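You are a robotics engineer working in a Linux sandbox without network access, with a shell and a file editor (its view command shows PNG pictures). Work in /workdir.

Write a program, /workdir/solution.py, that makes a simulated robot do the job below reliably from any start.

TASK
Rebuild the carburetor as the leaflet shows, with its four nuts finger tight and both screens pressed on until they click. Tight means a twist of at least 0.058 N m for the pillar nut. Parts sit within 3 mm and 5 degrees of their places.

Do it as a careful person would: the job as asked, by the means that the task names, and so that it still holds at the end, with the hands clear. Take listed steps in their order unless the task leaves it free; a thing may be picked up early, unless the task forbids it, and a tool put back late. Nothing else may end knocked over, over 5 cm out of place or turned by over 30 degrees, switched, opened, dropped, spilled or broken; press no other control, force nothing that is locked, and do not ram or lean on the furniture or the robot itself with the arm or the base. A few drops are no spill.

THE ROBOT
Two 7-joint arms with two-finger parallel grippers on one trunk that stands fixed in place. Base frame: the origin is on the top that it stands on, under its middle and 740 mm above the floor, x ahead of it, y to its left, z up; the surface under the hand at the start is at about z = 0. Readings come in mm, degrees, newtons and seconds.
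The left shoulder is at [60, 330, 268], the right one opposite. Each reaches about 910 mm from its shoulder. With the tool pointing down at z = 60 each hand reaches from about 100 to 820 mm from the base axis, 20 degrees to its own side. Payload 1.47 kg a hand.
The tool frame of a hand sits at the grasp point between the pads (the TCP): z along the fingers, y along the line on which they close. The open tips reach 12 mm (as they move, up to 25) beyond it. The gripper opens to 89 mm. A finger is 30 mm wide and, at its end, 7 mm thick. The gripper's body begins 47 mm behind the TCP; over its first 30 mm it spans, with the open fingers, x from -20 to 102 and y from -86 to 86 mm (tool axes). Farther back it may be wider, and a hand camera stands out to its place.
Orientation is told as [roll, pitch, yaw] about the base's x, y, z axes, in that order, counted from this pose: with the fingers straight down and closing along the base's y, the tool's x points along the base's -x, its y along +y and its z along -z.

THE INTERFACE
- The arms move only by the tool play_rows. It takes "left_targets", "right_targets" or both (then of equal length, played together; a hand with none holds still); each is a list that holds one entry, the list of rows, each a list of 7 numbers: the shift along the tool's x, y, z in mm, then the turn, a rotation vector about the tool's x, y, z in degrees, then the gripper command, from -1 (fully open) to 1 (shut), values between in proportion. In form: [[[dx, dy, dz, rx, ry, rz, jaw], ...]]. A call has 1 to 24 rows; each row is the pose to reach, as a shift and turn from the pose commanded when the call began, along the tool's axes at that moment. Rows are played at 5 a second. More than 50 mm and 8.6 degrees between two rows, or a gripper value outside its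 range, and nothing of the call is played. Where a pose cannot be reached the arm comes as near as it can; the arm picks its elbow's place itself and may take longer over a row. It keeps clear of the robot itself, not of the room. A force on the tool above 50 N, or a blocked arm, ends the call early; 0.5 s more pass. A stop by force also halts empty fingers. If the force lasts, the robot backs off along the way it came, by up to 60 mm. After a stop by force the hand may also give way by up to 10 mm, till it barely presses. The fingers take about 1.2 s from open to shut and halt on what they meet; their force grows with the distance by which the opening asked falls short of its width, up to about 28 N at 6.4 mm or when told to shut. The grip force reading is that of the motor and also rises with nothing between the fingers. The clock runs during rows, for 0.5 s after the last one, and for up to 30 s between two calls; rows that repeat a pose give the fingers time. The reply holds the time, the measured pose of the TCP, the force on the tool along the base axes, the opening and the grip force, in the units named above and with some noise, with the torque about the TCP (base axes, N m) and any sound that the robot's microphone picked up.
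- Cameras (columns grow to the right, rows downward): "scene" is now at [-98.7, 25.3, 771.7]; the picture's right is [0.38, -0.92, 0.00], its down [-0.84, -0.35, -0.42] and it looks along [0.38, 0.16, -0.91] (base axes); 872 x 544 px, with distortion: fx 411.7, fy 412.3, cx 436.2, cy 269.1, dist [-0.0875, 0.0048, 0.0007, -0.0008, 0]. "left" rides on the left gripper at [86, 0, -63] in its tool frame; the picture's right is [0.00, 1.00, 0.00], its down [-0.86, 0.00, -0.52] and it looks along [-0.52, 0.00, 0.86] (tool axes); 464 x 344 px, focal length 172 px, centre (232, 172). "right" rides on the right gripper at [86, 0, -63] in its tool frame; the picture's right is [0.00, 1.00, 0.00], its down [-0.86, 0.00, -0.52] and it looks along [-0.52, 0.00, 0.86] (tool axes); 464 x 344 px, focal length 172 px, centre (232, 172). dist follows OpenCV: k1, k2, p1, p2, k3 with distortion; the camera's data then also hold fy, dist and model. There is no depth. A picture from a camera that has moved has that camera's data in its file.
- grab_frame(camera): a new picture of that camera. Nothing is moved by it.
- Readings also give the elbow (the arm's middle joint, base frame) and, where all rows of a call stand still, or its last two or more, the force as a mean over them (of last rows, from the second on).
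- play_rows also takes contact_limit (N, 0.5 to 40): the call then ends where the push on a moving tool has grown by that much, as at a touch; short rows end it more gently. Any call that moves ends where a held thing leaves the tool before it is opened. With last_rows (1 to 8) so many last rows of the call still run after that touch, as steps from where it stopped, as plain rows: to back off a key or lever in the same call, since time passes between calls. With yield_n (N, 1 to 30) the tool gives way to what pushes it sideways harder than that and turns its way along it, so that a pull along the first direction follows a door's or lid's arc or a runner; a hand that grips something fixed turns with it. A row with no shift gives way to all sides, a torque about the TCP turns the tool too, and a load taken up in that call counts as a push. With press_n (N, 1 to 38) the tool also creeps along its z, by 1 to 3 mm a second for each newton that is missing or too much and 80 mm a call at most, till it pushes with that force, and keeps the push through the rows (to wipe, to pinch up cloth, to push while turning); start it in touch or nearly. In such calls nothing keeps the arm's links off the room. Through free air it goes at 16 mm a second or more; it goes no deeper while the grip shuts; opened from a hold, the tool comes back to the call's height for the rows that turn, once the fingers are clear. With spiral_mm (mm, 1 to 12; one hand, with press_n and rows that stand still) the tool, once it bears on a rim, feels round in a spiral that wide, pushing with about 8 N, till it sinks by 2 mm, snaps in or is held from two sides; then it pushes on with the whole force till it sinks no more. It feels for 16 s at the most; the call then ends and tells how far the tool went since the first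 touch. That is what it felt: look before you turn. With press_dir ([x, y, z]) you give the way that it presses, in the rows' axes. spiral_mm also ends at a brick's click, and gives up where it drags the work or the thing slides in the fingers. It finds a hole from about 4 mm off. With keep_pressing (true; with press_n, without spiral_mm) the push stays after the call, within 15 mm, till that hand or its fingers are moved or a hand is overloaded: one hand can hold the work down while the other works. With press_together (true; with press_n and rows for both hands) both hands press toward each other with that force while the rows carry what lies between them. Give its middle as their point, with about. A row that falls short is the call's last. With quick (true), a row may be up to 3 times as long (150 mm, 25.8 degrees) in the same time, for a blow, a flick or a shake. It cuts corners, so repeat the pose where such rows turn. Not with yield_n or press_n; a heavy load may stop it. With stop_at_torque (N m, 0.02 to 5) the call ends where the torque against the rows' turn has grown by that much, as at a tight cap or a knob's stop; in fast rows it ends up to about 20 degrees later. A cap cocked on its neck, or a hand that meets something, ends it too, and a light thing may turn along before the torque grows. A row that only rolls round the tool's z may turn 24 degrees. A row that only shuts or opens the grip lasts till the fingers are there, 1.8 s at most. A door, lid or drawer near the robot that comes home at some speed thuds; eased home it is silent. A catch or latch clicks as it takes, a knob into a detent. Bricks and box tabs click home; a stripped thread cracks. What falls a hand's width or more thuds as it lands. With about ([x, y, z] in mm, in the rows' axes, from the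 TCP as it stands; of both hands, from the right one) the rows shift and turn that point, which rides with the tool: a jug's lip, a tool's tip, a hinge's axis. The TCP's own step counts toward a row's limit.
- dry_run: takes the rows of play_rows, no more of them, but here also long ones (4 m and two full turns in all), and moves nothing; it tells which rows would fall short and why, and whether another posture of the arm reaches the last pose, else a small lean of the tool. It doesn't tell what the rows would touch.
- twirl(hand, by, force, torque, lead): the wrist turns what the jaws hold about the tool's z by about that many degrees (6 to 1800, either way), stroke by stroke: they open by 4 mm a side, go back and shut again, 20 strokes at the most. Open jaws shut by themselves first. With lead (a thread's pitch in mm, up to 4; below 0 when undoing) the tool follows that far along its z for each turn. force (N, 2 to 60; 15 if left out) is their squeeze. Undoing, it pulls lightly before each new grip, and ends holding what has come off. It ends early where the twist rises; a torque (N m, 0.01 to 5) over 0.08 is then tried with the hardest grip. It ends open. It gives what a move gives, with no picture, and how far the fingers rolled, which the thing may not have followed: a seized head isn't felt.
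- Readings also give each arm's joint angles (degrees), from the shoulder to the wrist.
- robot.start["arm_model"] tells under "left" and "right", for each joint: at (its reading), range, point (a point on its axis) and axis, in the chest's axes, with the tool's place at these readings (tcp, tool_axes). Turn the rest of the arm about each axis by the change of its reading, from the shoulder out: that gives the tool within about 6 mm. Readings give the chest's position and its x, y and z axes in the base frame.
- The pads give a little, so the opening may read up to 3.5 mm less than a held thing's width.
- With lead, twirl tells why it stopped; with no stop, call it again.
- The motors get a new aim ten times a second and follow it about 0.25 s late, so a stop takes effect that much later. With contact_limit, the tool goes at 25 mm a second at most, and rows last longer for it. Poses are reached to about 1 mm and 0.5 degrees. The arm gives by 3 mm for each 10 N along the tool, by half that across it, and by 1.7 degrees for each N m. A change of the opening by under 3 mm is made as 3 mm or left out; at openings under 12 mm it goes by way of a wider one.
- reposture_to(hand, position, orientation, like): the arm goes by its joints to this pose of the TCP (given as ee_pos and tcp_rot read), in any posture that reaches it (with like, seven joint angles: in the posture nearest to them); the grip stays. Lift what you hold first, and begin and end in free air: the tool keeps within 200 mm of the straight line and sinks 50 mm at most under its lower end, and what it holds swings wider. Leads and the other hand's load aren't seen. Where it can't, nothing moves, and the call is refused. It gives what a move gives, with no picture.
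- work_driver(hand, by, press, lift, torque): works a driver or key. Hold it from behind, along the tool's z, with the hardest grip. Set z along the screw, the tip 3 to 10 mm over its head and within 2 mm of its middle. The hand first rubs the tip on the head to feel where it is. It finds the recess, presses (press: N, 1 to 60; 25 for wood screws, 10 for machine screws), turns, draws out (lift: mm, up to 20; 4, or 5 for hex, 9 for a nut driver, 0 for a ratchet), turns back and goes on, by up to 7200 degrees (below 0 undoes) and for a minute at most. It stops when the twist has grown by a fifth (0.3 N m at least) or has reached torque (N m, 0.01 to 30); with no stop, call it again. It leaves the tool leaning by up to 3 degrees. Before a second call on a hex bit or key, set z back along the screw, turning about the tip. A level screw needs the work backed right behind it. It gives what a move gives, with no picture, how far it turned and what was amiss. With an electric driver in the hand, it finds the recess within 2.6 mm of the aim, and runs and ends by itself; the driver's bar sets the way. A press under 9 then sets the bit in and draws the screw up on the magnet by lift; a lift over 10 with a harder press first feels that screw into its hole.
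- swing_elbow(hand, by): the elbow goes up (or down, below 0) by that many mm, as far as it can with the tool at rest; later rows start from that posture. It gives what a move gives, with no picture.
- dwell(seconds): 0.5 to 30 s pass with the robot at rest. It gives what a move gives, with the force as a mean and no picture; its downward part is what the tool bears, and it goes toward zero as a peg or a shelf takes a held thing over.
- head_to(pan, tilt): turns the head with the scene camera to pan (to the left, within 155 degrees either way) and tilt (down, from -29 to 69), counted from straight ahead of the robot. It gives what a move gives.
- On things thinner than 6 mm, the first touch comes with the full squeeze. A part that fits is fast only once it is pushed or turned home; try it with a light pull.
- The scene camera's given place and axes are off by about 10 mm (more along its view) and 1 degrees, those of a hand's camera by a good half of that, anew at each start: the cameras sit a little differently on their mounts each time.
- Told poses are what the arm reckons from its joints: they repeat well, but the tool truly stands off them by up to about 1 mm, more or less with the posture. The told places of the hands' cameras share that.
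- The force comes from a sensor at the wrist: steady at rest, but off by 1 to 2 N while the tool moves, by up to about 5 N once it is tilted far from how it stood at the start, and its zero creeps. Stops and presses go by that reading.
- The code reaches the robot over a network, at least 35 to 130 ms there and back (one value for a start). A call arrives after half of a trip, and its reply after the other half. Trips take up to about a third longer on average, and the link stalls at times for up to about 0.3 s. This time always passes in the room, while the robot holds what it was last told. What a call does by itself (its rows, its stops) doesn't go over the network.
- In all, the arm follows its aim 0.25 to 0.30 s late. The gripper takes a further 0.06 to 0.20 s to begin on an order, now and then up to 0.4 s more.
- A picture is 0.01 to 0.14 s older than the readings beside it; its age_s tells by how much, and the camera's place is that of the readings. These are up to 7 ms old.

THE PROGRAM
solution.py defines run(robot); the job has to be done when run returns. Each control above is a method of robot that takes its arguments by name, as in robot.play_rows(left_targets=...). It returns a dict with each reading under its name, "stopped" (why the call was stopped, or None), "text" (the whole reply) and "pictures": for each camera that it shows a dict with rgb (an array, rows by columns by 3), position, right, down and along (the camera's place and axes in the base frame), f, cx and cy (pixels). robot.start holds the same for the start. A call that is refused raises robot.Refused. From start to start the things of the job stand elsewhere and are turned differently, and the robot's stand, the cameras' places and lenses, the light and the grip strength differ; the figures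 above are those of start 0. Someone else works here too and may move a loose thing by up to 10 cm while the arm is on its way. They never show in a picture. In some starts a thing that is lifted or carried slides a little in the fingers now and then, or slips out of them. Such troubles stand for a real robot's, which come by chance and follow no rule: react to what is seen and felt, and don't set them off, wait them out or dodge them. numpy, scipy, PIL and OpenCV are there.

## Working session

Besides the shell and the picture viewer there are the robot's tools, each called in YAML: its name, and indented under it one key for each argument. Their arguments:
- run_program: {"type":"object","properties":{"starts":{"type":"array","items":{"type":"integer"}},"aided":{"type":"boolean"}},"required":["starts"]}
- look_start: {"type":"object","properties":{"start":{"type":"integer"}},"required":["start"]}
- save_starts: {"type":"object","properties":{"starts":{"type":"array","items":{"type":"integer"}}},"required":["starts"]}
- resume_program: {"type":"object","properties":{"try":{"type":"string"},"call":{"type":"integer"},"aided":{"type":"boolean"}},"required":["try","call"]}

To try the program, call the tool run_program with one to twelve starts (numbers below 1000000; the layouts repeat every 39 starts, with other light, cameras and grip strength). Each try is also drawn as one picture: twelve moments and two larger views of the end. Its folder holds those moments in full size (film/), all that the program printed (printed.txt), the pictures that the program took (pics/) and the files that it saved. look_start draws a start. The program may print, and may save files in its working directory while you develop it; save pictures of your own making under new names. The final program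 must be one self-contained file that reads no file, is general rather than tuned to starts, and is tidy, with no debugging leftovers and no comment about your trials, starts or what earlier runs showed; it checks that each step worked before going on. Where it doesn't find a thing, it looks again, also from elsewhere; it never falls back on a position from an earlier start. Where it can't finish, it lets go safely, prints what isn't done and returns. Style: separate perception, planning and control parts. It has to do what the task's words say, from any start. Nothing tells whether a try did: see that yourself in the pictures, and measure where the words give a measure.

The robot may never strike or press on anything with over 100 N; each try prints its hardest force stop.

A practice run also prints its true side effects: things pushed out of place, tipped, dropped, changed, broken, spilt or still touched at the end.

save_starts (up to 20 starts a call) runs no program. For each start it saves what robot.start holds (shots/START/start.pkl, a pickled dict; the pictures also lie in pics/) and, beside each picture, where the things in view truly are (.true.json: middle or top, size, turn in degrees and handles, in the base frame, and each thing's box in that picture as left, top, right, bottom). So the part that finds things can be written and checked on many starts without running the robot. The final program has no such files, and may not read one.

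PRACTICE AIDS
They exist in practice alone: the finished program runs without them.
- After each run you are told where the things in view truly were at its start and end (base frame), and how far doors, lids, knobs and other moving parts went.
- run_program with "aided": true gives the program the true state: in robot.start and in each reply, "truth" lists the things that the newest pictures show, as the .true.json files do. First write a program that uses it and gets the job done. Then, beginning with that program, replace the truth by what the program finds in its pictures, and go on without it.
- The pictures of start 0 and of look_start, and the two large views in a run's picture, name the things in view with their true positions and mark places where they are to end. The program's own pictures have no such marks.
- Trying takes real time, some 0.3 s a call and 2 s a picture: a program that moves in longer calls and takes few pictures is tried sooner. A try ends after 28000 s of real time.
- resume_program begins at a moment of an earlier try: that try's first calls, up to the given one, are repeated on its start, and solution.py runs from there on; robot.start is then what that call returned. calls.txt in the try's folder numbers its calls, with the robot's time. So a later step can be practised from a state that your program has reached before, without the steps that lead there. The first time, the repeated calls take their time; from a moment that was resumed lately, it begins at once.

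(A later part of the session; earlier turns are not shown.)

```bash
cd /workdir/dev; cat p4_plan.py
```

```text
# ======================================================================================
# Planning
# ======================================================================================

def about_z(a):
    c, s, o = np.cos(a), np.sin(a), np.zeros_like(a)
    return np.stack([c, -s, o, s, c, o, o, o, o + 1], -1).reshape(*np.shape(a), 3, 3)


def about_y(a):
    c, s, o = np.cos(a), np.sin(a), np.zeros_like(a)
    return np.stack([c, o, s, o, o + 1, o, -s, o, c], -1).reshape(*np.shape(a), 3, 3)


def strain(margin, ample, least):
    """A cost that is 0 where a margin is ample, 1 where it is least and endless below that."""
    return np.where(margin < least, np.inf, (np.maximum(ample - margin, 0) / (ample - least)) ** 2)


class Chain:
    """The kinematics of a seven-joint arm whose joint axes are upright and level by turns."""

    def __init__(self, model, chest):
        points, axes = np.array(model["point"], float), unit(np.array(model["axis"], float))
        tool = pose_of(model["tcp"], np.array(model["tool_axes"]).T)
        for k in reversed(range(7)):
            undo = shift(*points[k]) @ turn(*(-model["at"][k] * axes[k])) @ shift(*-points[k])
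            points[k:], axes[k:], tool = carry(undo, points[k:]), axes[k:] @ undo[:3, :3].T, undo @ tool
        self.limits, self.signs = np.array(model["range"], float), np.sign(axes.sum(1))
        self.shoulder, self.tool_axes = points[0] + chest, tool[:3, :3]
        self.upper, self.fore, self.hand = points[3] - points[0], points[4] - points[3], tool[:3, 3] - points[4]

    def bones(self, postures):
        """The elbow, the forearm's knee, the wrist and the flange for each posture."""
        q = np.radians(postures * self.signs).T
        upper = about_z(q[0]) @ about_y(q[1]) @ about_z(q[2])
        fore = upper @ about_y(q[3])
        hand = fore @ about_z(q[4]) @ about_y(q[5])
        elbow = self.shoulder + upper @ self.upper
        wrist = elbow + fore @ self.fore
        return elbow, elbow + fore @ (self.fore * [1, 0, 0.3]), wrist, wrist + hand @ (self.hand * [1, 0, 0.2])

    def postures(self, pose):
        """Joint angles that bring the tool to a pose, for many angles of the last joint."""
        last = np.radians(np.arange(-171.0, 172, 3))
        hand = pose[:3, :3] @ self.tool_axes.T @ about_z(-last)
        to_wrist = pose[:3, 3] - hand @ self.hand - self.shoulder
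        upper, fore = np.linalg.norm(self.upper), np.linalg.norm(self.fore)
        found = []
        with np.errstate(invalid="ignore", divide="ignore"):
            bend = np.arccos(((to_wrist ** 2).sum(1) - upper ** 2 - fore ** 2) / (2 * upper * fore))
            bend += np.arctan2(*self.upper[::2]) - np.arctan2(*self.fore[::2])
            way, way_in_fore = unit(to_wrist), unit(self.upper @ about_y(bend) + self.fore)
            hinge = hand[:, :, 1]
            along = (way * hinge).sum(1, keepdims=True)
            first = unit(way - along * hinge)
            cosine = way_in_fore[:, 2:] / np.sqrt(1 - along ** 2)
            for side in (1, -1):
                z = cosine * first + side * np.sqrt(1 - cosine ** 2) * np.cross(hinge, first)
                y = unit(np.cross(z, way)) * np.sign(way_in_fore[:, :1])
                forearm = np.stack([np.cross(y, z), y, z], -1)
                u, w = forearm @ about_y(-bend), np.swapaxes(forearm, 1, 2) @ hand
                s = np.where(u[:, 2, 0] < 0, 1, -1)
                found.append(np.c_[np.arctan2(s * u[:, 1, 2], s * u[:, 0, 2]), s * np.arccos(u[:, 2, 2]),
                                   np.arctan2(s * u[:, 2, 1], -s * u[:, 2, 0]), bend,
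                                   np.arctan2(-w[:, 0, 1], w[:, 1, 1]), np.arctan2(-w[:, 2, 0], w[:, 2, 2]), last])
        found = np.degrees(np.vstack(found)) * self.signs
        return found[((found > self.limits[:, 0]) & (found < self.limits[:, 1])).all(1)]

    def awkwardness(self, postures):
        """A cost for joints near their limits, an outstretched arm and an elbow that hangs sideways."""
        elbow, _, wrist, _ = self.bones(postures)
        margins = np.minimum(postures - self.limits[:, 0], self.limits[:, 1] - postures)
        cost = 2 * strain(margins, np.array([20, 15, 15, 13, 15, 15, 30]), 3.5).sum(1)
        cost += 3 * strain(postures[:, 3], 55, 28) + 3 * strain(-np.abs(postures[:, 4]), -50, -100)
        normal = unit(np.cross(elbow - self.shoulder, wrist - self.shoulder))
        sag = np.degrees(np.arcsin(np.abs(normal[:, 2])))
        return np.where(elbow[:, 2] < self.shoulder[2] + 20, np.inf, cost + 4 * strain(-sag, 0, -45))

    def bearing(self, pose):
        return np.degrees(np.arctan2(*(pose[:2, 3] - self.shoulder[:2])[::-1]))

    def radius(self, pose):
        return np.linalg.norm(pose[:2, 3] - self.shoulder[:2])

    def place(self, radius, bearing, z):
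        return np.r_[self.shoulder[:2] + carry(turn(z=bearing), (radius, 0, 0))[:2], z]


WORK_REACH = np.array([300, 410])


class Room:
    """Where things are, and what the arms must keep clear of."""

    def __init__(self, chains, body):
        pole = [Drum(52, 0, 60), Box((-60, -27, 0), (30, 27, 340)), Box((-160, -35, 300), (10, 35, 850))]
        column = [Drum(64, 0, 15), Drum(54, 0, 200), Drum(62, 200, 330)]
        self.pole = Thing(Shape(pole), np.eye(4))
        self.columns = {chain: Thing(Shape(column), shift(*chain.shoulder[:2])) for chain in chains}
        self.idle_arms = {chain: Thing(Shape([Drum(136, 197, 620)]), shift(*chain.shoulder[:2])) for chain in chains}
        # The robot keeps its hands farther from itself than a touch would need.
        round_pole = [Drum(60, 0, 68), Box((-68, -35, 0), (38, 35, 340)), Box((-168, -43, 292), (18, 43, 850))]
        round_column = Shape([Drum(73, 0, 60, top_radius=77), Drum(75, 60, 190), Drum(83, 190, 350)])
        self.shunned = [Thing(Shape(round_pole), np.eye(4)), *(Thing(round_column, c.pose) for c in self.columns.values())]
        self.body = Thing(BODY_BLOCK, body)
        wall = Box((385, -2000, 0), (500, 2000, 1000))
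        next_station = [Box((-90, -1400, 0), (400, -545, 190)), Box((-95, -545, 0), (160, -475, 75)),
                        Box((-95, -475, 0), (160, -422, 40)), Box((160, -545, 0), (215, -442, 190))]
        self.bench = Thing(Shape([wall, *next_station]), raised(body, -DECK))
        self.leaflet = Thing(Shape([Box((0, -300, 0), (60, 300, 320))]), body @ shift(215, 0, -DECK) @ LEAFLET_LEAN)
        self.things = []

    def count(self, kind):
        return sum(thing.kind is kind for thing in self.things)

    def work_area(self):
        """The middle of the place where the parts are laid out."""
        return self.body.pose[:2, 3] + (30, 15)

    def screens(self):
        """Boxes that hide what lies behind them, each with the way into its frame."""
        corners = [(-50, -72), (90, -72), (90, 72), (-50, 72), (-50, -72)]
        body = [Box((*a, -14), (*b, 0)) for a, b in zip(corners, corners[1:])]
        body += [Box((-50, -72, -16), (90, 72, -14)), Box((-30, -72, -DECK), (80, 72, -16))]
        return [*((inverse(self.body.pose), box) for box in body), (np.eye(4), Box((-40, -25, 0), (28, 25, 330))),
                *((inverse(column.pose), Box((-45, -45, 0), (45, 45, 300))) for column in self.columns.values())]

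    def is_bench(self, points):
        """Which level places a loose part may lie on."""
        places = points * [1, 1, 0] + [0, 0, 10]
        local, behind = carry(inverse(self.body.pose), places), carry(LEAFLET_LEAN @ inverse(self.leaflet.pose), places)
        free = (local[..., 1] > -405) & (local[..., 0] < 360) & (points[..., 0] > 15)
        free &= (np.abs(local[..., 0] - 15) > 66) | (np.abs(local[..., 1]) > 86)
        free &= (behind[..., 0] < 0) | (np.abs(behind[..., 1]) > 208)
        for thing in [self.pole, *self.columns.values()]:
            free &= thing.distance(places) > 11
        return free

    def bench_cells(self, middle, reach):
        """Places spread over the bench within a reach, or two, of a middle, at the height of a small part."""
        cells = Chart(middle - reach, middle + reach, 25).points(25).reshape(-1, 3)
        return cells[self.is_bench(cells) & (np.abs(cells[:, :2] - middle) <= reach).all(1)]

    def other_arms(self, chain):
        return [idle for other, idle in self.idle_arms.items() if other is not chain]

    def nearness(self, poses, skin, things, ample, least):
        """For each pose of something with that skin, a cost for coming near the bench or some things."""
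        points = carry(poses, skin)
        cost = np.where(points[..., 2].min(1) < max(least, 0.6), np.inf, 0.0)
        for thing in things:
            near = (thing.distance(poses[:, :3, 3]) < 165 + ample) & (cost < np.inf)
            if near.any():
                local = carry(inverse(thing.pose), points[near])
                near_points = np.linalg.norm(local, axis=-1) < thing.shape.span + ample
                room = np.full(near_points.shape, np.inf)
                for solid in thing.shape.solids:
                    room[near_points] = solid.distance(local[near_points])
                    cost[near] += 3 * strain(room.min(1), ample, least)
        return cost

    def hand_cost(self, chain, poses, skin, ample=14.0, least=0.3, leave_out=()):
        things = [*self.shunned, *self.other_arms(chain), self.body, self.bench, self.leaflet, *self.things]
        return self.nearness(poses, skin, [thing for thing in things if thing not in leave_out], ample, least)

    def part_cost(self, poses, skin, leave_out):
        things = [self.pole, *self.columns.values(), self.body, self.bench, self.leaflet, *self.things]
        return self.nearness(poses, skin, [thing for thing in things if thing not in leave_out], 6, -1)

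    def cramped(self, chain, poses, skin):
        """Which poses leave the hand too little room for moving fast."""
        return self.hand_cost(chain, np.asarray(poses), skin, 15, 14) == np.inf

    def arm_cost(self, chain, postures, pose):
        """For each posture, a cost for what the arm's links come near, its own shoulder included."""
        bones = np.array(chain.bones(postures))
        points = np.concatenate([bones[:-1] + share * np.diff(bones, axis=0) for share in (0.25, 0.5, 0.75, 1)])
        others = [self.pole, *self.other_arms(chain), *(column for other, column in self.columns.items() if other is not chain)]
        room = np.min([thing.distance(points) for thing in [*others, self.body, self.bench, self.leaflet]], axis=(0, 1))
        room = np.minimum(room, points[..., 2].min(0) - 25)
        housing = chain.shoulder + about_z(np.radians(postures[:, 0] * chain.signs[0])) @ [0, 78 * chain.signs[0], 0]
        balls = [(bones[2], 50), (bones[3], 42), (carry(pose, (0, 0, -110)), 55), (carry(pose, (80, 0, -80)), 30)]
        own = [self.columns[chain].distance(middle) - radius for middle, radius in balls[:2]]
        own += [np.linalg.norm(middle - housing, axis=1) - 52 - radius for middle, radius in balls]
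        return 3 * strain(room, 110, 55) + 3 * strain(np.min(own, axis=0), 35, 2)

    def best_posture(self, chain, pose):
        """The best posture for a pose and its cost, which is endless if there is none."""
        postures = chain.postures(pose)
        cost = chain.awkwardness(postures)
        postures, cost = postures[cost < np.inf], cost[cost < np.inf]
        if not len(postures):
            return None, np.inf
        cost += self.arm_cost(chain, postures, pose)
        return postures[cost.argmin()], cost.min()


def effort(a, b, pitch, angle):
    """How many steps of that length or angle lead from one pose to another."""
    return max(np.linalg.norm(b[:3, 3] - a[:3, 3]) / pitch, np.linalg.norm(rotation_vector(b @ inverse(a))) / angle)


TALLEST_PART = 52.0


def plan_way(room, chain, start, posture, goal, goal_posture, skin, low=False):
    """Poses that swing round the arm's foot to a goal and rise where something is in the way.

    The hand turns the way that its last joint allows. A low way stays near the bench for as long as it can.
    """
    sweep = wrap(chain.bearing(goal) - chain.bearing(start))
    swing = sweep - chain.signs[6] * ((0 if goal_posture is None else goal_posture[6]) - posture[6])
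    swing += wrap(heading(goal) - heading(start) - swing)
    unswung, radii, heights = turn(z=-swing) @ goal, (chain.radius(start), chain.radius(goal)), (start[2, 3], goal[2, 3])
    best = np.inf, None

    def height(share):
        from_top = share if heights[0] > heights[1] else 1 - share
        return min(heights) + (not low) * np.ptp(heights) * (1 - from_top ** 2)

    for detour, bulge in enumerate((0, 70, -70, 140, -140)):
        if best[0] <= 2 + detour:
            break
        length = np.hypot(abs(radii[1] - radii[0]) + 2 * abs(bulge), np.radians(sweep) * max(radii))
        shares = np.linspace(0, 1, 2 + int(max(length / 22, abs(swing) / 15, effort(start, unswung, np.inf, 12))))
        way = np.array([pose_of(
            chain.place(np.interp(s, (0, 1), radii) + bulge * np.sin(np.pi * s), chain.bearing(start) + s * sweep, height(s)),
            (turn(z=s * swing) @ between(start, unswung, s))[:3, :3]) for s in shares])
        way[:, 2, 3] += np.maximum(TALLEST_PART + 6 - carry(way, skin)[..., 2].min(1), 0)
        blocked = np.arange(len(way))
        while len(blocked) and way[:, 2, 3].max() < 400:
            blocked = blocked[room.cramped(chain, way[blocked], skin)]
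            way[blocked, 2, 3] += 18
        ticks = np.arange(len(way))
        way[:, 2, 3] = (way[:, 2, 3] - 35 * np.maximum(np.abs(ticks - ticks[:, None]) - 1, 0)).max(1)
        cost = max(min(room.best_posture(chain, pose)[1], 30) for pose in way[::2])
        cost += 50 * len(blocked) + detour + max(way[:, 2, 3].max() - max(*heights, 220), 0) / 40
        best = min(best, (cost, way), key=lambda pair: pair[0])
    return [*best[1], goal]


def thinned(way, count):
    return [way[k] for k in np.unique(np.linspace(0, len(way) - 1, count).round().astype(int))]


LOOKING_GAP = 30.0


def viewpoint(room, chain, pose):
    """The posture in which the hand can look from a pose, or None."""
    posture, cost = room.best_posture(chain, pose)
    return posture if cost < 2 and room.hand_cost(chain, pose[None], hand_skin(LOOKING_GAP), 40, 16)[0] < np.inf else None


def plan_calibration(room, chain):
    """Poses, with their postures, that show the body to a hand's camera from well apart."""
    middle, stops = room.body.pose @ shift(20), []
    for swing, along, aside, height in ((-120, -30, 0, 72), (-60, -10, 50, 95), (0, -40, -50, 80),
                                        (60, 10, -20, 110), (120, -35, 45, 75)):
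        pose = hand_at(*middle[:2, 3], DECK + height, chain.bearing(middle) + swing) @ shift(along, aside)
        for outward in (0, 20, -20, 40, -40):
            moved = nudged(pose, np.r_[outward * unit(middle[:2, 3] - chain.shoulder[:2]), 0, 0, 0, 0])
            posture = viewpoint(room, chain, moved)
            if posture is not None:
< truncated lines 266-366 >
...0.0
    proud: float = 0.0    # how far over its home it stays until it is fastened

    @property
    def rests(self):
        return self.home + self.proud

    @property
    def let_go(self):
        """The height at which the hand lets go: where the part rests, or where the fingertips come near the body."""
        return max(self.rests, 1.5 - HOLDS[self.kind].tips)

    @property
    def bottoms_out(self):
        return self.let_go == self.rests

    @property
    def deepest(self):
        """The height down to which the hand feels its way."""
        return self.let_go - 2.5 * self.bottoms_out

    @property
    def deep_enough(self):
        return self.let_go + (3.5 if self.bottoms_out else 2)

    @property
    def past_rim(self):
        """The height down to which the hand goes very gently, since a touch on the rim may cock the part."""
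        return max(self.enters - 4, self.deep_enough + 1)

    def pose(self, body, z):
        return body @ shift(*self.at, z) @ turn(z=self.yaw)


FEELING_PATTERN = [np.eye(4), *(turn(z=a) @ shift(r) @ turn(z=-a) for r, angles in (
    (1.2, (0, 180, 60, 240, 120, 300)), (2.3, range(15, 360, 36))) for a in angles)]
BELL_TOP = COVER_THICK + 36
DOME_TOP = BELL_TOP + 17
NUT_HEIGHT = 49.0
FINGER_TIGHT = 0.1    # N m
STEPS = [[Seat(CHOKE, at, -51) for at in BARRELS],
         [Seat(BOOSTER, at, -25) for at in BARRELS],
         [Seat(EMULSION, at, -49) for at in MAIN_WELLS],
         [Seat(JET, at, -29) for at in IDLE_WELLS],
         [Seat(FLOAT, CHAMBER, -35, yaw=90)],
         [Seat(SPRING, PUMP_WELL, -44)],
         [Seat(PLUNGER, PUMP_WELL, -24)],
         [Seat(COVER, (0, 0), 0, STUD_TOP, STUD_TOP + 14)],
         [Seat(TRUMPET, at, COVER_THICK, STUD_TOP, 33) for at in BARRELS],
         [Seat(NUT, at, COVER_THICK + FLANGE_THICK, STUD_TOP, 40, proud=5) for at in STUDS],
         [Seat(SCREEN, at, BELL_TOP - 8, BELL_TOP, 66, proud=1) for at in BARRELS]]


@dataclass(frozen=True, eq=False)
class Pick:
    """One way to take hold of a part."""
    cost: float
    chain: Chain
    part: Thing
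    hold: Hold
    grip: np.ndarray      # the tool's pose in the part's frame
    posture: np.ndarray
    lead: np.ndarray      # the straight step by which the hand comes and goes

    def pose(self, share=0.0):
        """The tool's pose at the part, or that share of the lead away from it."""
        return shift(*share * self.lead) @ self.part.pose @ self.grip


@dataclass(frozen=True, eq=False)
class Transfer:
    """One way to take a part from where it is to a goal."""
    cost: float
    pick: Pick
    goal: np.ndarray      # the part's pose at the end
    posture: np.ndarray

    @property
    def end(self):
        return self.goal @ self.pick.grip


class Push(Transfer):
    """A transfer in which the part slides over the bench in front of the fingertips."""


def grips_from_above(hold):
    """For each turn of the hand, a stack of poses of the tool in a part's frame, and their costs."""
    return [(hand_at(hold.along, 0, hold.tips + tip_reach(hold.width), yaw)[None], np.zeros(1)) for yaw in hold.yaws]


def slanted_grips(hold, yaws, slants, rests):
    """Grips that lean round the closing axis and keep the fingertips off the bench in each resting pose."""
    line = np.arange(hold.zone[0], hold.zone[1] + 0.1, 0.5)
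    across, up = (grid.ravel() for grid in np.meshgrid(np.arange(-20, 20.1, 1), np.arange(-8, hold.zone[1] + 14, 1)))
    patch, grips = np.round(across / 5) + 100 * np.round(up / 5), []
    for yaw in yaws:
        for slant in slants:
            axes = hand_at(hold.along, 0, 0, yaw) @ turn(y=slant)
            tips = carry(shift(hold.along) @ turn(z=yaw), np.c_[across, 0 * up, up])
            corners = tips + np.array([-15.5, 15.5])[:, None, None] * axes[:3, 0]
            clear = (corners[..., 2].min(0) > hold.floor + 1.5) | (hold.floor == 0)
            for rest in rests:
                clear &= (carry(rest, corners)[..., 2].min(0) > 1.4) & ((rest @ axes)[2, 2] < -0.3)
            on_pad = (np.c_[0 * line + hold.along, 0 * line, line] - tips[:, None]) @ axes[:3, :3]
            bears = (np.abs(on_pad[..., 0]) < 14) & (on_pad[..., 2] < -1) & (on_pad[..., 2] > -24)
            length = bears.sum(1) / 2
            margin = np.minimum(15 - np.abs(on_pad[..., 0]), -on_pad[..., 2]).max(1)
            cost = 2 * strain(length, min(10, np.ptp(line)), 1.5) + 2 * strain(margin, 7, 1.2) + abs(slant) / 40
            cost = np.where(clear, cost + 0.5 - up / 100 + np.abs(across) / 100, np.inf)
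            order = np.argsort(cost)[:np.isfinite(cost).sum()]
            best = order[np.unique(patch[order], return_index=True)[1]]
            if len(best):
                poses = np.array([pose_of(tip, axes[:3, :3]) for tip in tips[best]])
                grips.append((poses @ shift(z=-tip_reach(hold.width)), cost[best]))
    return grips


def plan_lead(room, chain, part, hold, grasp):
    """The cost of the best straight step that frees the hand and the part for rising, and that step."""
    skin, load = hand_skin(hold.open_gap), carry(inverse(grasp) @ part.pose, part.shape.core)
    racks = [thing for thing in room.things if thing is not part and not has_room(part.shape, part.pose, [thing])]
    tips = carry(grasp, [(x, 0, tip_reach(hold.width)) for x in (-15.5, 15.5)])
    leads = []
    for slope in (0, 0.5, 1) if lean(grasp) > 10 and not racks else (0,):
        way = unit((1 - slope) * UP - slope * grasp[:3, 2])
        lead = way * (max((carry(grasp, load) @ way).max() - (tips @ way).min(), 0) + 16)
        steps = [*np.outer((0, 0.33, 0.67), lead), *(lead + np.outer((0, 30, 60, 100), UP))]
        poses = np.array([shift(*step) @ grasp for step in steps])
        cost = room.hand_cost(chain, poses, skin, leave_out=[part]).max() + room.best_posture(chain, poses[4])[1] / 2
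        cost += room.part_cost(poses[1:], load, [part, *racks]).max()
        leads.append((cost + slope / 4, lead))
    return min(leads, key=lambda lead: lead[0])


def plan_picks(room, chain, part, hold, grips, most):
    """The best ways in which an arm can take hold of a part, one at most for each turn of the hand."""
    skin, options, picks = hand_skin(hold.open_gap), [], []
    for poses, costs in grips:
        posture, strained = room.best_posture(chain, part.pose @ poses[costs.argmin()])
        if strained < np.inf:
            total = costs + strained + room.hand_cost(chain, part.pose @ poses, skin[::5], leave_out=[part])
            options += [(total[k], costs[k], poses[k]) for k in np.argsort(total)[:2] if total[k] < np.inf]
    for _, cost, grip in sorted(options, key=lambda option: option[0])[:6 * most]:
        if len(picks) < most and all(effort(grip, pick.grip, np.inf, 1) > 1 for pick in picks):
            posture, strained = room.best_posture(chain, part.pose @ grip)
            tight, lead = plan_lead(room, chain, part, hold, part.pose @ grip)
            if strained + tight < np.inf:
                picks.append(Pick(cost + strained + tight, chain, part, hold, grip, posture, lead))
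    return picks


def plan_transfers(room, chains, part, hold, grips, goals, most=24):
    """The ways to take a part to one of some poses. chains gives a cost for the use of each arm."""
    skin, known, found = hand_skin(hold.open_gap), {}, []

    def reach(chain, pose):
        key = chain, (pose.round(2) + 0.0).tobytes()
        if key not in known:
            posture, cost = room.best_posture(chain, pose)
            corridor = np.array([pose, raised(pose, 20), raised(pose, 40)])
            if cost < np.inf:
                cost += room.hand_cost(chain, corridor, skin, leave_out=[part]).max()
            if cost < np.inf:
                cost += room.best_posture(chain, corridor[-1])[1] / 2
            known[key] = posture, cost
        return known[key]

    for chain, extra in chains.items():
        for pick in plan_picks(room, chain, part, hold, grips, most):
            for goal, goal_cost in goals:
                posture, cost = reach(chain, goal @ pick.grip)
                if cost < np.inf:
                    cost += extra + pick.cost + goal_cost + abs(posture[6] - pick.posture[6]) / 240
                    found.append(Transfer(cost, pick, goal, posture))
    return found


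def free_spots(room, part, near, count=4):
    """Open places on the bench, each with a cost, where a part can be put down and taken again from above."""
    cells = room.bench_cells(room.body.pose[:2, 3] + (0, 20), np.array([210, 380])) * [1, 1, 0] + [0, 0, 5]
    others = [room.body, room.pole, room.leaflet, room.bench, *(thing for thing in room.things if thing is not part)]
    free = np.min([thing.distance(cells) - 45 * (thing.kind is None) for thing in others], axis=0) - part.shape.radius
    radii = np.array([np.linalg.norm(cells[:, :2] - chain.shoulder[:2], axis=1) for chain in room.columns])
    cost = 4 * strain(free, 45, 4) + 3 * strain(radii.min(0), 290, 230) + 3 * strain(-radii.min(0), -560, -660)
    cost += np.linalg.norm(cells[:, :2] - near, axis=1) / 200
    spots = []
    while len(spots) < count and cost.min() < np.inf:
        k = cost.argmin()
        spots.append((shift(*cells[k, :2]), cost[k]))
        cost[np.linalg.norm(cells - cells[k], axis=1) < 90] = np.inf
    return spots


def open_goals(room, part, rest, near=None):
    """Poses, each with a cost, in which a part can be put down to rest like that."""
    spots = free_spots(room, part, part.pose[:2, 3] if near is None else near)
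    return [(spot @ turn(z=yaw) @ rest, cost) for spot, cost in spots for yaw in range(0, 360, 45)]


def sidelong_grips(part, spare, step):
    """For an upright part: its holds, each with grips from all round, and the pose in which it is put down."""
    options = []
    for hold in (replace(holds[part.kind], spare=spare) for holds in (HOLDS, OTHER_HOLDS) if part.kind in holds):
        yaws = [yaw + more for yaw in hold.yaws for more in range(0, 15, step) if not more or (yaw + 15) % 360 in hold.yaws]
        options.append((hold, slanted_grips(hold, yaws, np.arange(-70, 71, 14 if step > 7 else 7), [np.eye(4)])))
    return options, shift(-hold.along)


def righting_grips(part, spare, step):
    """The same for standing up a part that lies on its side, or for laying down one that stands on its head."""
    hold, on_side = replace({**HOLDS, **OTHER_HOLDS}[part.kind], spare=spare), lean(part.pose) > 45
    rest = np.eye(4) if on_side else part.shape.resting(*part.kind.falls[0])
    lying = part.pose if on_side else rest
    across = lying[:3, :3].T @ np.cross(UP, lying[:3, 2])
    yaws = np.degrees(np.arctan2(across[1], across[0])) + np.array([90, -90])
    slants = np.outer((1, -1), np.arange(27, 72, 0.6 * step) + 90 * (not on_side)).ravel()
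    return [(hold, slanted_grips(hold, yaws, slants, [part.pose, rest]))], rest


PUSHING_RUN = 5.0


def pushing_grips(part, hold, bearing):
    """Poses of the tool, in a part's frame, from which the fingers can push or draw it toward a bearing, and their costs."""
    skin = hand_skin(hold.width)
    asides, slants = (grid.ravel() for grid in np.meshgrid((0, 15, -15, 180, 165, 195), np.arange(-70, 71, 7)))
    ways = about_z(np.radians(bearing + wrap(asides, 180)))[:, :, 0]
    poses = np.array([hand_at(*part.middle - way * (part.shape.span + 40), bearing + aside) @ turn(y=slant)
                      for way, aside, slant in zip(ways, asides, slants)]) @ shift(z=-tip_reach(hold.width))
    poses[:, 2, 3] += hold.tips - carry(poses, skin)[..., 2].min(1)
    for _ in range(8):
        fingers = carry(poses, skin[skin[:, 2] > -15])
        gaps = part.distance(fingers)
        poses[:, :3, 3] += ways * (gaps.min(1, keepdims=True) - PUSHING_RUN)
    touching = fingers[np.arange(len(poses)), gaps.argmin(1)]
    downward = part.distance(touching + UP) - part.distance(touching)
    meets = np.min([part.distance(fingers + run * ways[:, None]).min(1) for run in PUSHING_RUN + np.arange(1, 6)], axis=0) < 0
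    good = meets & (part.distance(carry(poses, skin)).min(1) > PUSHING_RUN - 1)
    toppling = np.maximum(touching[:, 2] / part.shape.bounds.half[:2].min() - 1, 0)
    costs = np.abs(wrap(asides, 180)) / 15 + np.abs(slants) / 70 + 8 * downward ** 2 + 5 * toppling
    return inverse(part.pose) @ poses[good], costs[good]


def plan_pushes(room, chains, part):
    """The ways to push a part that no hand can get round to where there is more room."""
    def openness(step):
        walls = [room.body, room.leaflet, room.pole, *room.columns.values()]
        return np.sort([wall.distance(part.middle + step) for wall in walls])[:2] @ (1.3, 1)

    hold = Hold(20 * (part.kind in LARGE_KINDS), (0, 0), 2.0, spare=0)
    skin, found = hand_skin(hold.width), []
    for bearing in range(0, 360, 10):
        steps = np.outer((10, 20, 28, 36, 44, 54, 66, 80), turn(z=bearing)[:3, 0])
        goals = np.array([shift(*step) @ part.pose for step in steps])
        slides = room.part_cost(raised(goals, 1), part.shape.core, [part])
        gains = np.array([openness(step - PUSHING_RUN * unit(step)) - openness(0) for step in steps])
        losses = np.where((gains > 2) & (np.arange(len(steps)) > 1), -12 * np.tanh(gains / 18), np.inf)
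        grips, costs = pushing_grips(part, hold, bearing)
        if (np.maximum.accumulate(slides) + losses).min() == np.inf or not len(grips):
            continue
        for chain, extra in chains.items():
            def worth(grips, skin):
                tight = np.array([room.hand_cost(chain, goal @ grips, skin, leave_out=[part]) for goal in goals])
                return np.maximum.accumulate(tight / 3 + slides[:, None]) + losses[:, None]

            rough = worth(grips, skin[::5]).min(0) + costs
            options = [(grips[[k]], costs[[k]]) for k in np.argsort(rough)[:8] if rough[k] < np.inf]
            for pick in plan_picks(room, chain, part, hold, options, 3):
                exact = worth(pick.grip[None], skin)[:, 0]
                posture, cost = room.best_posture(chain, goals[exact.argmin()] @ pick.grip)
                if cost + exact.min() < np.inf:
                    found.append(Push(extra + pick.cost + cost + exact.min(), pick, goals[exact.argmin()], posture))
    return found


def plan_detours(room, chains, part):
    """The ways to take a part to an open spot. Where room is short, narrower grips are tried, and then pushes."""
    found = []
    for spare, step in ((13, 15), (7, 5)):
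        if all(transfer.pick.cost > 6 for transfer in found):
            options, rest = (sidelong_grips if part.upright else righting_grips)(part, spare, step)
            goals = open_goals(room, part, rest)
            found += [transfer for hold, grips in options for transfer in plan_transfers(room, chains, part, hold, grips, goals, 6)]
    if all(transfer.pick.cost > 8 for transfer in found):
        found += plan_pushes(room, {chain: cost + 10 for chain, cost in chains.items()}, part)
    return found
```

```bash
cd /workdir/dev; sed -n 264,368p p4_plan.py
```

```text
            posture = viewpoint(room, chain, moved)
            if posture is not None:
                stops.append((moved, posture))
                break
    return stops


def plan_survey(room, chains, view, cells, need, height=185.0, most=28):
    """For each arm, poses and postures that together show the cells with the needed pixels a square mm."""
    if not len(cells):
        return {chain: [] for chain in chains}
    low, high = cells.min(0) - 60, cells.max(0) + 61
    places = [(x, y) for x in np.arange(max(low[0], 140), max(high[0], 141), 60) for y in np.arange(low[1], high[1], 60)]
    poses = [hand_at(x, y, height, yaw) for x, y in places for yaw in range(0, 360, 45)]
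    walls = [room.body, room.pole, *room.columns.values()]
    gains = np.zeros((len(poses), len(cells)), np.float32)
    for pose, gain in zip(poses, gains):
        camera = pose @ CAMERA_MOUNT
        points, way = carry(inverse(camera), cells), unit(camera[:3, 3] - cells)
        uv = view.pixels(points)
        seen = np.flatnonzero(((uv > 25) & (uv < view.size - 25)).all(1) & (way[:, 2] > 0.66))
        rays = (cells[seen] + way[seen] * np.array([15, 40, 70, 100, 130, 170])[:, None, None]).reshape(-1, 3)
        seen = seen[np.min([wall.distance(rays) for wall in walls], axis=0).reshape(6, -1).min(0) > 3]
        gain[seen] = np.minimum(view.focal[0] ** 2 * (camera[2, 3] - cells[seen, 2]) / points[seen, 2] ** 3, need / 2.2)
    need, tours, worth = np.full(len(cells), need, np.float32), {chain: [] for chain in chains}, None
    while sum(map(len, tours.values())) < most:
        if worth is None:
            worth = np.minimum(gains, need).sum(1)
        k = worth.argmax()
        if worth[k] < max(0.3, 0.004 * len(cells)):
            break
        for chain in sorted(chains, key=lambda c: np.linalg.norm(poses[k][:2, 3] - c.shoulder[:2])):
            posture = viewpoint(room, chain, poses[k])
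            if posture is not None and abs(posture[6]) < 140:
                tours[chain].append((poses[k], posture))
                need, worth = np.maximum(need - gains[k], 0), None
                break
        gains[k] = 0
        if worth is not None:
            worth[k] = 0
    return tours


def in_short_order(stops, pose, posture):
    """The stops in an order that wastes little travel."""
    def length(order):
        way = [(pose, posture), *order]
        return sum(max(apart(a, b) / ROW_SHIFT, abs(p[6] - q[6]) / ROW_TURN) for (a, p), (b, q) in zip(way, way[1:]))

    while True:
        turned = [stops[:i] + stops[i:j][::-1] + stops[j:] for j in range(len(stops) + 1) for i in range(j - 1)]
        best = min(turned, key=length, default=stops)
        if length(best) > length(stops) - 0.1:
            return stops
        stops = best


@dataclass(frozen=True)
class Hold:
    """How a kind of part is held. Heights count from its foot."""
    width: float          # between the pads
    zone: tuple           # the heights between which the pads can bear on it
    tips: float           # the height of the fingertips when it is held from above
    yaws: tuple = tuple(range(0, 360, 15))
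    floor: float = 0.0    # the fingertips must stay above this
    along: float = 0.0
    squeeze: float = 99.0
    narrowest: float = 0.0  # the least width, where it depends on how the part lies
    spare: float = 13.0   # how much wider the fingers open to get round it

    @property
    def open_gap(self):
        return self.width + self.spare

    def fits(self, gap):
        return (self.narrowest or self.width) - 5.5 < gap < self.width + 2.5


HOLDS = {CHOKE: Hold(37.5, (1, 25), 13),
         BOOSTER: Hold(37.5, (1, 23), 12, (0, 15, 30, 150, 165, 180, 195, 210, 330, 345)),
         EMULSION: Hold(10, (34, 48), 32),
         JET: Hold(8, (15, 28), 16),
         FLOAT: Hold(28, (3, 23), 14, (0, 180)),
         SPRING: Hold(15, (1, 20), 10.5),
         PLUNGER: Hold(10.6, (26, 36), 26.5, floor=12),
         COVER: Hold(22, (7, 23), 9, (0, 180), floor=6, along=21),
         TRUMPET: Hold(48.5, (33, 36), 22, floor=5),
         NUT: Hold(12, (5, 46), 35, tuple(range(0, 360, 60))),
         SCREEN: Hold(56, (1, 11), 3.5, squeeze=4.5)}
OTHER_HOLDS = {BOOSTER: Hold(46, (1, 23), 12, (45, 60, 75, 90, 105, 120, 135, 225, 240, 255, 270, 285, 300, 315), narrowest=37.5),
               FLOAT: Hold(66, (3, 22), 14, (90, 270)),
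               NUT: Hold(13.8, (20, 46), 35, tuple(range(30, 360, 60)), narrowest=12)}


@dataclass(frozen=True, eq=False)
class Seat:
    """Where a part goes on the body. The heights are those of its foot."""
    kind: Kind
    at: tuple
    home: float
    enters: float = 0.0   # where it meets the rim, or the studs
    hover: float = STUD_TOP + 9
    yaw: float = 0.0
    proud: float = 0.0    # how far over its home it stays until it is fastened
```

```bash
cd /workdir/dev; cat p5_arm.py p6_crew.py
```

```text
# ======================================================================================
# Control
# ======================================================================================

ROW_SHIFT, ROW_TURN, ROWS_A_CALL = 48.0, 7.4, 24


class Setback(Exception):
    """A step did not work as it should."""


class Lost(Setback):
    """A part is no longer where it was thought to be."""

    def __init__(self, part, near, what):
        super().__init__(f"the {part.kind.name} {what}")
        self.part, self.near = part, np.array(near[:2])


@dataclass
class Load:
    """A part between the fingers."""
    part: Thing
    pose: np.ndarray      # in the tool frame
    width: float


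class Arm:
    """One arm with its gripper and its camera."""

    def __init__(self, robot, side):
        self.robot, self.side = robot, side
        self.chain = Chain(robot.start["arm_model"][side], np.array(robot.start["chest position"], float))
        self.mount, self.white, self.load = CAMERA_MOUNT, np.zeros(3), None
        self.read(robot.start)
        self.jaw = 1 - 2 * min(self.gap / FULL_GAP, 1.0)

    def read(self, reply, ordered=None):
        """Takes in a reply. The measured pose scatters round the commanded one, so that is only eased toward it."""
        reading = {name: np.array(reply[f"{self.side}_{name}"], float)
                   for name in ("ee_pos", "tcp_rot", "ft_force", "ft_torque", "finger_gap", "joint angles")}
        axes = Rotation.from_euler("xyz", reading["tcp_rot"], degrees=True).as_matrix()
        self.pose = pose_of(reading["ee_pos"], axes) @ HAND_DOWN
        on_track = ordered is not None and not reply["stopped"] and effort(ordered, self.pose, 3, 1.5) < 1
        self.commanded = between(ordered, self.pose, 0.3) if on_track else self.pose
        self.force, self.torque = reading["ft_force"], reading["ft_torque"]
        self.gap, self.posture = float(reading["finger_gap"]), reading["joint angles"]
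        return reply

    def order(self, control, **arguments):
        try:
            return control(**arguments)
        except self.robot.Refused as refusal:
            raise Setback(f"the {self.side} arm refused: {refusal}") from refusal

    def rows(self, poses):
        steps = [inverse(self.commanded) @ pose for pose in poses]
        return {f"{self.side}_targets": [[[*map(float, np.r_[step[:3, 3], rotation_vector(step)]), float(self.jaw)]
                                          for step in steps]]}

    def play(self, poses, **options):
        reply = self.read(self.order(self.robot.play_rows, **self.rows(poses), **options), poses[-1])
        if self.load and (self.gap < self.load.width - 5 or "left the tool" in (reply["stopped"] or "")):
            load, self.load = self.load, None
            raise Lost(load.part, (self.pose @ load.pose)[:3, 3], "slipped out of the fingers")
        return reply

    def skin(self, gap=None):
        """Points all over the hand, at any opening up to the given one, and over what it holds."""
        skin = hand_skin(round(self.gap))
        if gap is not None:
            skin = np.vstack([skin, hand_skin(round(gap))])
        return np.vstack([skin, carry(self.load.pose, self.load.part.shape.bounds.skin(12))]) if self.load else skin

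    def follow(self, corners, pace=1.0, gap=None, **options):
        """Moves through corner poses, easing in and out. Returns why it was stopped, if it was."""
        if gap is not None:
            self.jaw = 1 - 2 * min(gap / FULL_GAP, 1.0)
        corners = [self.commanded, *corners]
        marks = np.cumsum([0] + [effort(a, b, ROW_SHIFT * pace, ROW_TURN) + 1e-6 for a, b in zip(corners, corners[1:])])
        calls = int(np.ceil(marks[-1] / (ROWS_A_CALL - 4)))
        count = int(np.ceil(marks[-1] / calls)) + (3 if marks[-1] > 0.3 else 1)
        strides = np.minimum(np.minimum((np.arange(count) + 1) / 2, ((count - np.arange(count)) / 3) ** 2), 1)
        for call in range(calls):
            at = marks[-1] * (call + np.cumsum(strides) / strides.sum()) / calls
            legs = np.clip(np.searchsorted(marks, at) - 1, 0, len(corners) - 2)
            poses = [between(corners[k], corners[k + 1], (s - marks[k]) / (marks[k + 1] - marks[k]))
                     for k, s in zip(legs, at)]
            if effort(self.commanded, poses[0], ROW_SHIFT, ROW_TURN) > 1:
                raise Setback(f"the {self.side} arm fell short on its way")
            stopped = self.play(poses, **options)["stopped"]
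            if stopped:
                return stopped
        return None

    def move(self, *corners, within=3.0, **options):
        """Moves through free air to the last of some poses."""
        for way in (corners, corners[-1:]):
            stopped = self.follow(way, **options)
            if stopped:
                raise Setback(f"the {self.side} arm was stopped: {stopped}")
            if effort(self.pose, corners[-1], within, max(1.0, within / 2)) < 1:
                return
            if effort(self.pose, corners[-1], 40, 15) > 1:
                break
        if effort(self.pose, corners[-1], max(within, 3.0), 2.0) > 1:
            note("short", self.pose[:3, 3] - corners[-1][:3, 3], rotation_vector(self.pose @ inverse(corners[-1])), self.posture)
            raise Setback(f"the {self.side} arm fell short of its aim")

    def rise(self, by, pace=0.4):
        self.move(raised(self.commanded, by), pace=pace)

    def set_gap(self, gap):
        self.jaw = 1 - 2 * np.clip(gap / FULL_GAP, 0, 1)
        self.play([self.commanded])

    def let_go(self, spare=9.0):
        width, self.load = self.load.width, None
        self.set_gap(width + spare)

    def feel(self, *corners, limit=4.0, pace=0.04):
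        """Moves slowly through some poses. Returns whether a touch ended it."""
        return self.follow(corners, pace, contact_limit=limit) is not None

    def twirl(self, by, torque):
        """Turns a nut clockwise. Returns whether the twist rose to that torque."""
        self.load = None
        reply = self.read(self.order(self.robot.twirl, hand=self.side, by=by, force=15, torque=torque, lead=0.8))
        self.jaw = 1 - 2 * self.gap / FULL_GAP
        note("  twirl", reply["text"][reply["text"].find("fingers rolled"):].replace("\n", " | ")[:200])
        return "rose to the torque" in (reply["stopped"] or "")

    def press(self, force):
        """Pushes along the fingers with that force. Returns whether something was heard to snap home."""
        return bool(self.play([self.commanded] * 8, press_n=force).get("heard"))

    def reposture(self, posture):
        """Changes to another posture, with the hand ending where it is."""
        angles = Rotation.from_matrix((self.pose @ HAND_DOWN)[:3, :3]).as_euler("xyz", degrees=True)
        self.read(self.order(self.robot.reposture_to, hand=self.side, position=self.pose[:3, 3].tolist(),
                             orientation=angles.tolist(), like=posture.tolist()))

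    def reaches(self, *poses):
        try:
            text = self.robot.dry_run(**self.rows(poses))["text"]
        except self.robot.Refused:
            return False
        if "every row is in reach" not in text:
            note("  dry run:", text.replace("\n", " | ")[:230])
        return "every row is in reach" in text

    def look(self, screens=()):
        picture = self.robot.grab_frame(camera=self.side)["pictures"][self.side]
        told = np.array([picture["right"], picture["down"], picture["along"]], float).T
        tool = pose_of(self.pose[:3, 3], Rotation.from_matrix(told @ CAMERA_MOUNT[:3, :3].T).as_matrix())
        view = View(picture, tool @ self.mount, tool, self.gap)
        view.white, view.screens = self.white, [*view.screens, *screens]
        return view


class Crew:
    """Moves the two arms about the room, one at a time, and looks for things with their cameras."""

    def __init__(self, robot):
        self.robot, self.working = robot, None
        self.arms = [Arm(robot, side) for side in ("left", "right")]
        self.room = Room([arm.chain for arm in self.arms], self.find_body())
        self.hands, self.misses = [], []

    def find_body(self):
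        """The body's rough pose, from the first pictures or else from others of the head."""
        def spot(picture):
            axes = np.array([picture["right"], picture["down"], picture["along"]], float).T
            return spot_body(View(picture, pose_of(picture["position"], axes)))

        spots = [spot(picture) for picture in self.robot.start["pictures"].values()]
        for pan in (0, 35, -35, 70):
            if max(score for _, score in spots) > 0.75:
                break
            self.robot.head_to(pan=pan, tilt=60)
            spots.append(spot(self.robot.grab_frame(camera="scene")["pictures"]["scene"]))
        pose, score = max(spots, key=lambda spot: spot[1])
        if score < 0.55:
            raise Setback("the carburetor's body is nowhere to be seen")
        return shift(*pose[:2, 3], DECK) @ turn(z=heading(pose))

    def call(self, arm):
        """Makes room for an arm by parking the other one."""
        if self.working is not arm:
            self.park(*[other for other in self.arms if other is not arm])
            self.working = arm

    def park(self, arm):
        """Swings an arm out to its own side."""
        bearing = 65 * np.sign(arm.chain.shoulder[1])
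        yaw = bearing + np.clip(wrap(heading(arm.pose) - arm.chain.bearing(arm.pose)), -100, 100)
        pose = hand_at(*arm.chain.place(440, bearing, 320), yaw)
        self.steer(arm, pose, self.room.best_posture(arm.chain, pose)[0], within=30)

    def unwind(self, arm):
        """Brings back an arm whose shoulder has wound itself up. Returns whether it had."""
        if abs(arm.posture[2]) < 75:
            return False
        self.park(arm)
        posture = self.room.best_posture(arm.chain, arm.pose)[0]
        note("UNWIND", arm.side, arm.posture, posture)
        if posture is not None:
            arm.reposture(posture)
        return True

    def travel(self, arm, goal, posture, gap=None, within=3.0):
        self.call(arm)
        self.steer(arm, goal, posture, gap, within)

    def steer(self, arm, goal, posture, gap=None, within=3.0):
        """Takes a hand round all things to a goal, slowly where it starts or ends among them."""
        way = plan_way(self.room, arm.chain, arm.pose, arm.posture, goal, posture, arm.skin(gap), low=bool(arm.load))
        tight_start, tight_end = self.room.cramped(arm.chain, [arm.pose, goal], arm.skin(gap))
        if tight_start:
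            arm.move(way[0], pace=0.3)
        arm.move(*way[:len(way) - tight_end], within=min(within, 2) if tight_end else within, gap=gap,
                 pace=0.6 if arm.load else 1.0)
        if tight_end and arm.feel(goal, pace=1.0):
            raise Setback(f"the {arm.side} hand met something on its way down")

    def look(self, arm):
        return arm.look(self.room.screens())

    def look_from(self, arm, stops):
        """Views from some poses, or from as near to them as the hand gets."""
        views = []
        for pose, posture in in_short_order(stops, arm.pose, arm.posture):
            try:
                self.travel(arm, pose, posture, LOOKING_GAP, within=15)
            except Setback as setback:
                print(f"Setback: {setback}.")
            views.append(self.look(arm))
        return views

    def plan_views(self, cells, need, height=185.0):
        lens = View(self.robot.start["pictures"]["left"], np.eye(4))
        return plan_survey(self.room, [arm.chain for arm in self.hands], lens, cells, need, height)

    def look_at(self, cells, need, heights=(185.0,)):
        """Views that show some places with the needed detail, from the lowest height that gives several."""
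        for height in heights:
            tours = self.plan_views(cells, need, height)
            if sum(map(len, tours.values())) > 1:
                break
        arms = sorted(self.hands, key=lambda arm: arm is not self.working)
        return [view for arm in arms for view in self.look_from(arm, tours[arm.chain])]

    def survey(self):
        """Calibrates the hands' cameras on the body and finds all things round it."""
        room, views = self.room, []
        stops = {arm: plan_calibration(room, arm.chain) for arm in self.arms}
        self.hands = [arm for arm in self.arms if len(stops[arm]) >= 4]
        middle = room.work_area()
        tours = self.plan_views(room.bench_cells(middle, WORK_REACH), 1.3)
        for arm in self.hands:
            close = self.look_from(arm, stops[arm])
            arm.mount, room.body.pose, fit = calibrate(close, room.body.pose)
            arm.white[:] = deck_white(close, room.body.pose)
            note("calibrated", arm.side, len(close), fit, room.body.pose[:2, 3], heading(room.body.pose), len(tours[arm.chain]))
            views += close + self.look_from(arm, tours[arm.chain])
        room.leaflet = Thing(LEAFLET, find_leaflet(views, room.body.pose))
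        room.things = take_stock(views, middle - WORK_REACH - 30, middle + WORK_REACH + 30, room.is_bench)
        note("found", len(room.things))
        for kind in PARTS:
            for _ in range(kind.count - room.count(kind)):
                self.accept(self.follow_up(kind, views, middle, WORK_REACH, []))

    def seek(self, kind, near):
        """Looks for one more part of a kind, in ever wider circles round a place."""
        room, views, sightings = self.room, [], []
        for middle, reach in ((near, 110), (near, 250), (room.work_area(), WORK_REACH + 70)):
            views += self.look_at(room.bench_cells(middle, reach), 1.1)
            if any(sighting.sure for sighting in self.follow_up(kind, views, middle, reach, sightings)):
                break
        if not self.accept(sightings):
            raise Setback(f"one {kind.name} is nowhere to be seen")

    def follow_up(self, kind, views, middle, reach, sightings):
        """Looks closely where some views hint at a part of a kind, and adds what shows there to the sightings."""
        def doubt(at):
            return sum(other is kind and np.hypot(*(at - place)) < 10 for other, place in self.misses)

        room = self.room
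        if kind is EMULSION and (racked := in_rack(views, room.things)):
            sightings.append(Sighting(racked[0].middle[:2], 1.0, racked[0]))
            return sightings
        known = [room.body, room.leaflet, *room.things]
        hints = suspects(views, middle - reach - 40, middle + reach + 40, room.is_bench, kind, known)
        hints = [(score - 0.1 * doubt(at), at) for score, at in hints if all(np.hypot(*(at - old.at)) > 12 for old in sightings)]
        for _, at in sorted(hints, key=lambda hint: -hint[0])[:3]:
            close = self.look_at(np.array([[*at, kind.level / 2]]), 3.3, (85.0, 130.0, 185.0))
            score, part = recognise(close or best_views(views, (*at, 10)), kind, at, known, room.is_bench)
            sightings.append(Sighting(at, score - 0.03 * doubt(at), part))
            if sightings[-1].sure:
                break
        return sightings

    def accept(self, sightings):
        """Takes the best of some sightings for true, if it is likely at all. Returns whether it was."""
        best = max(sightings, key=lambda sighting: sighting.score, default=None)
        if best and best.likely:
            note("FOUND", best.part.kind.name, best.part.middle, round(lean(best.part.pose)), best.score)
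            self.room.things.append(best.part)
        return bool(best and best.likely)
```

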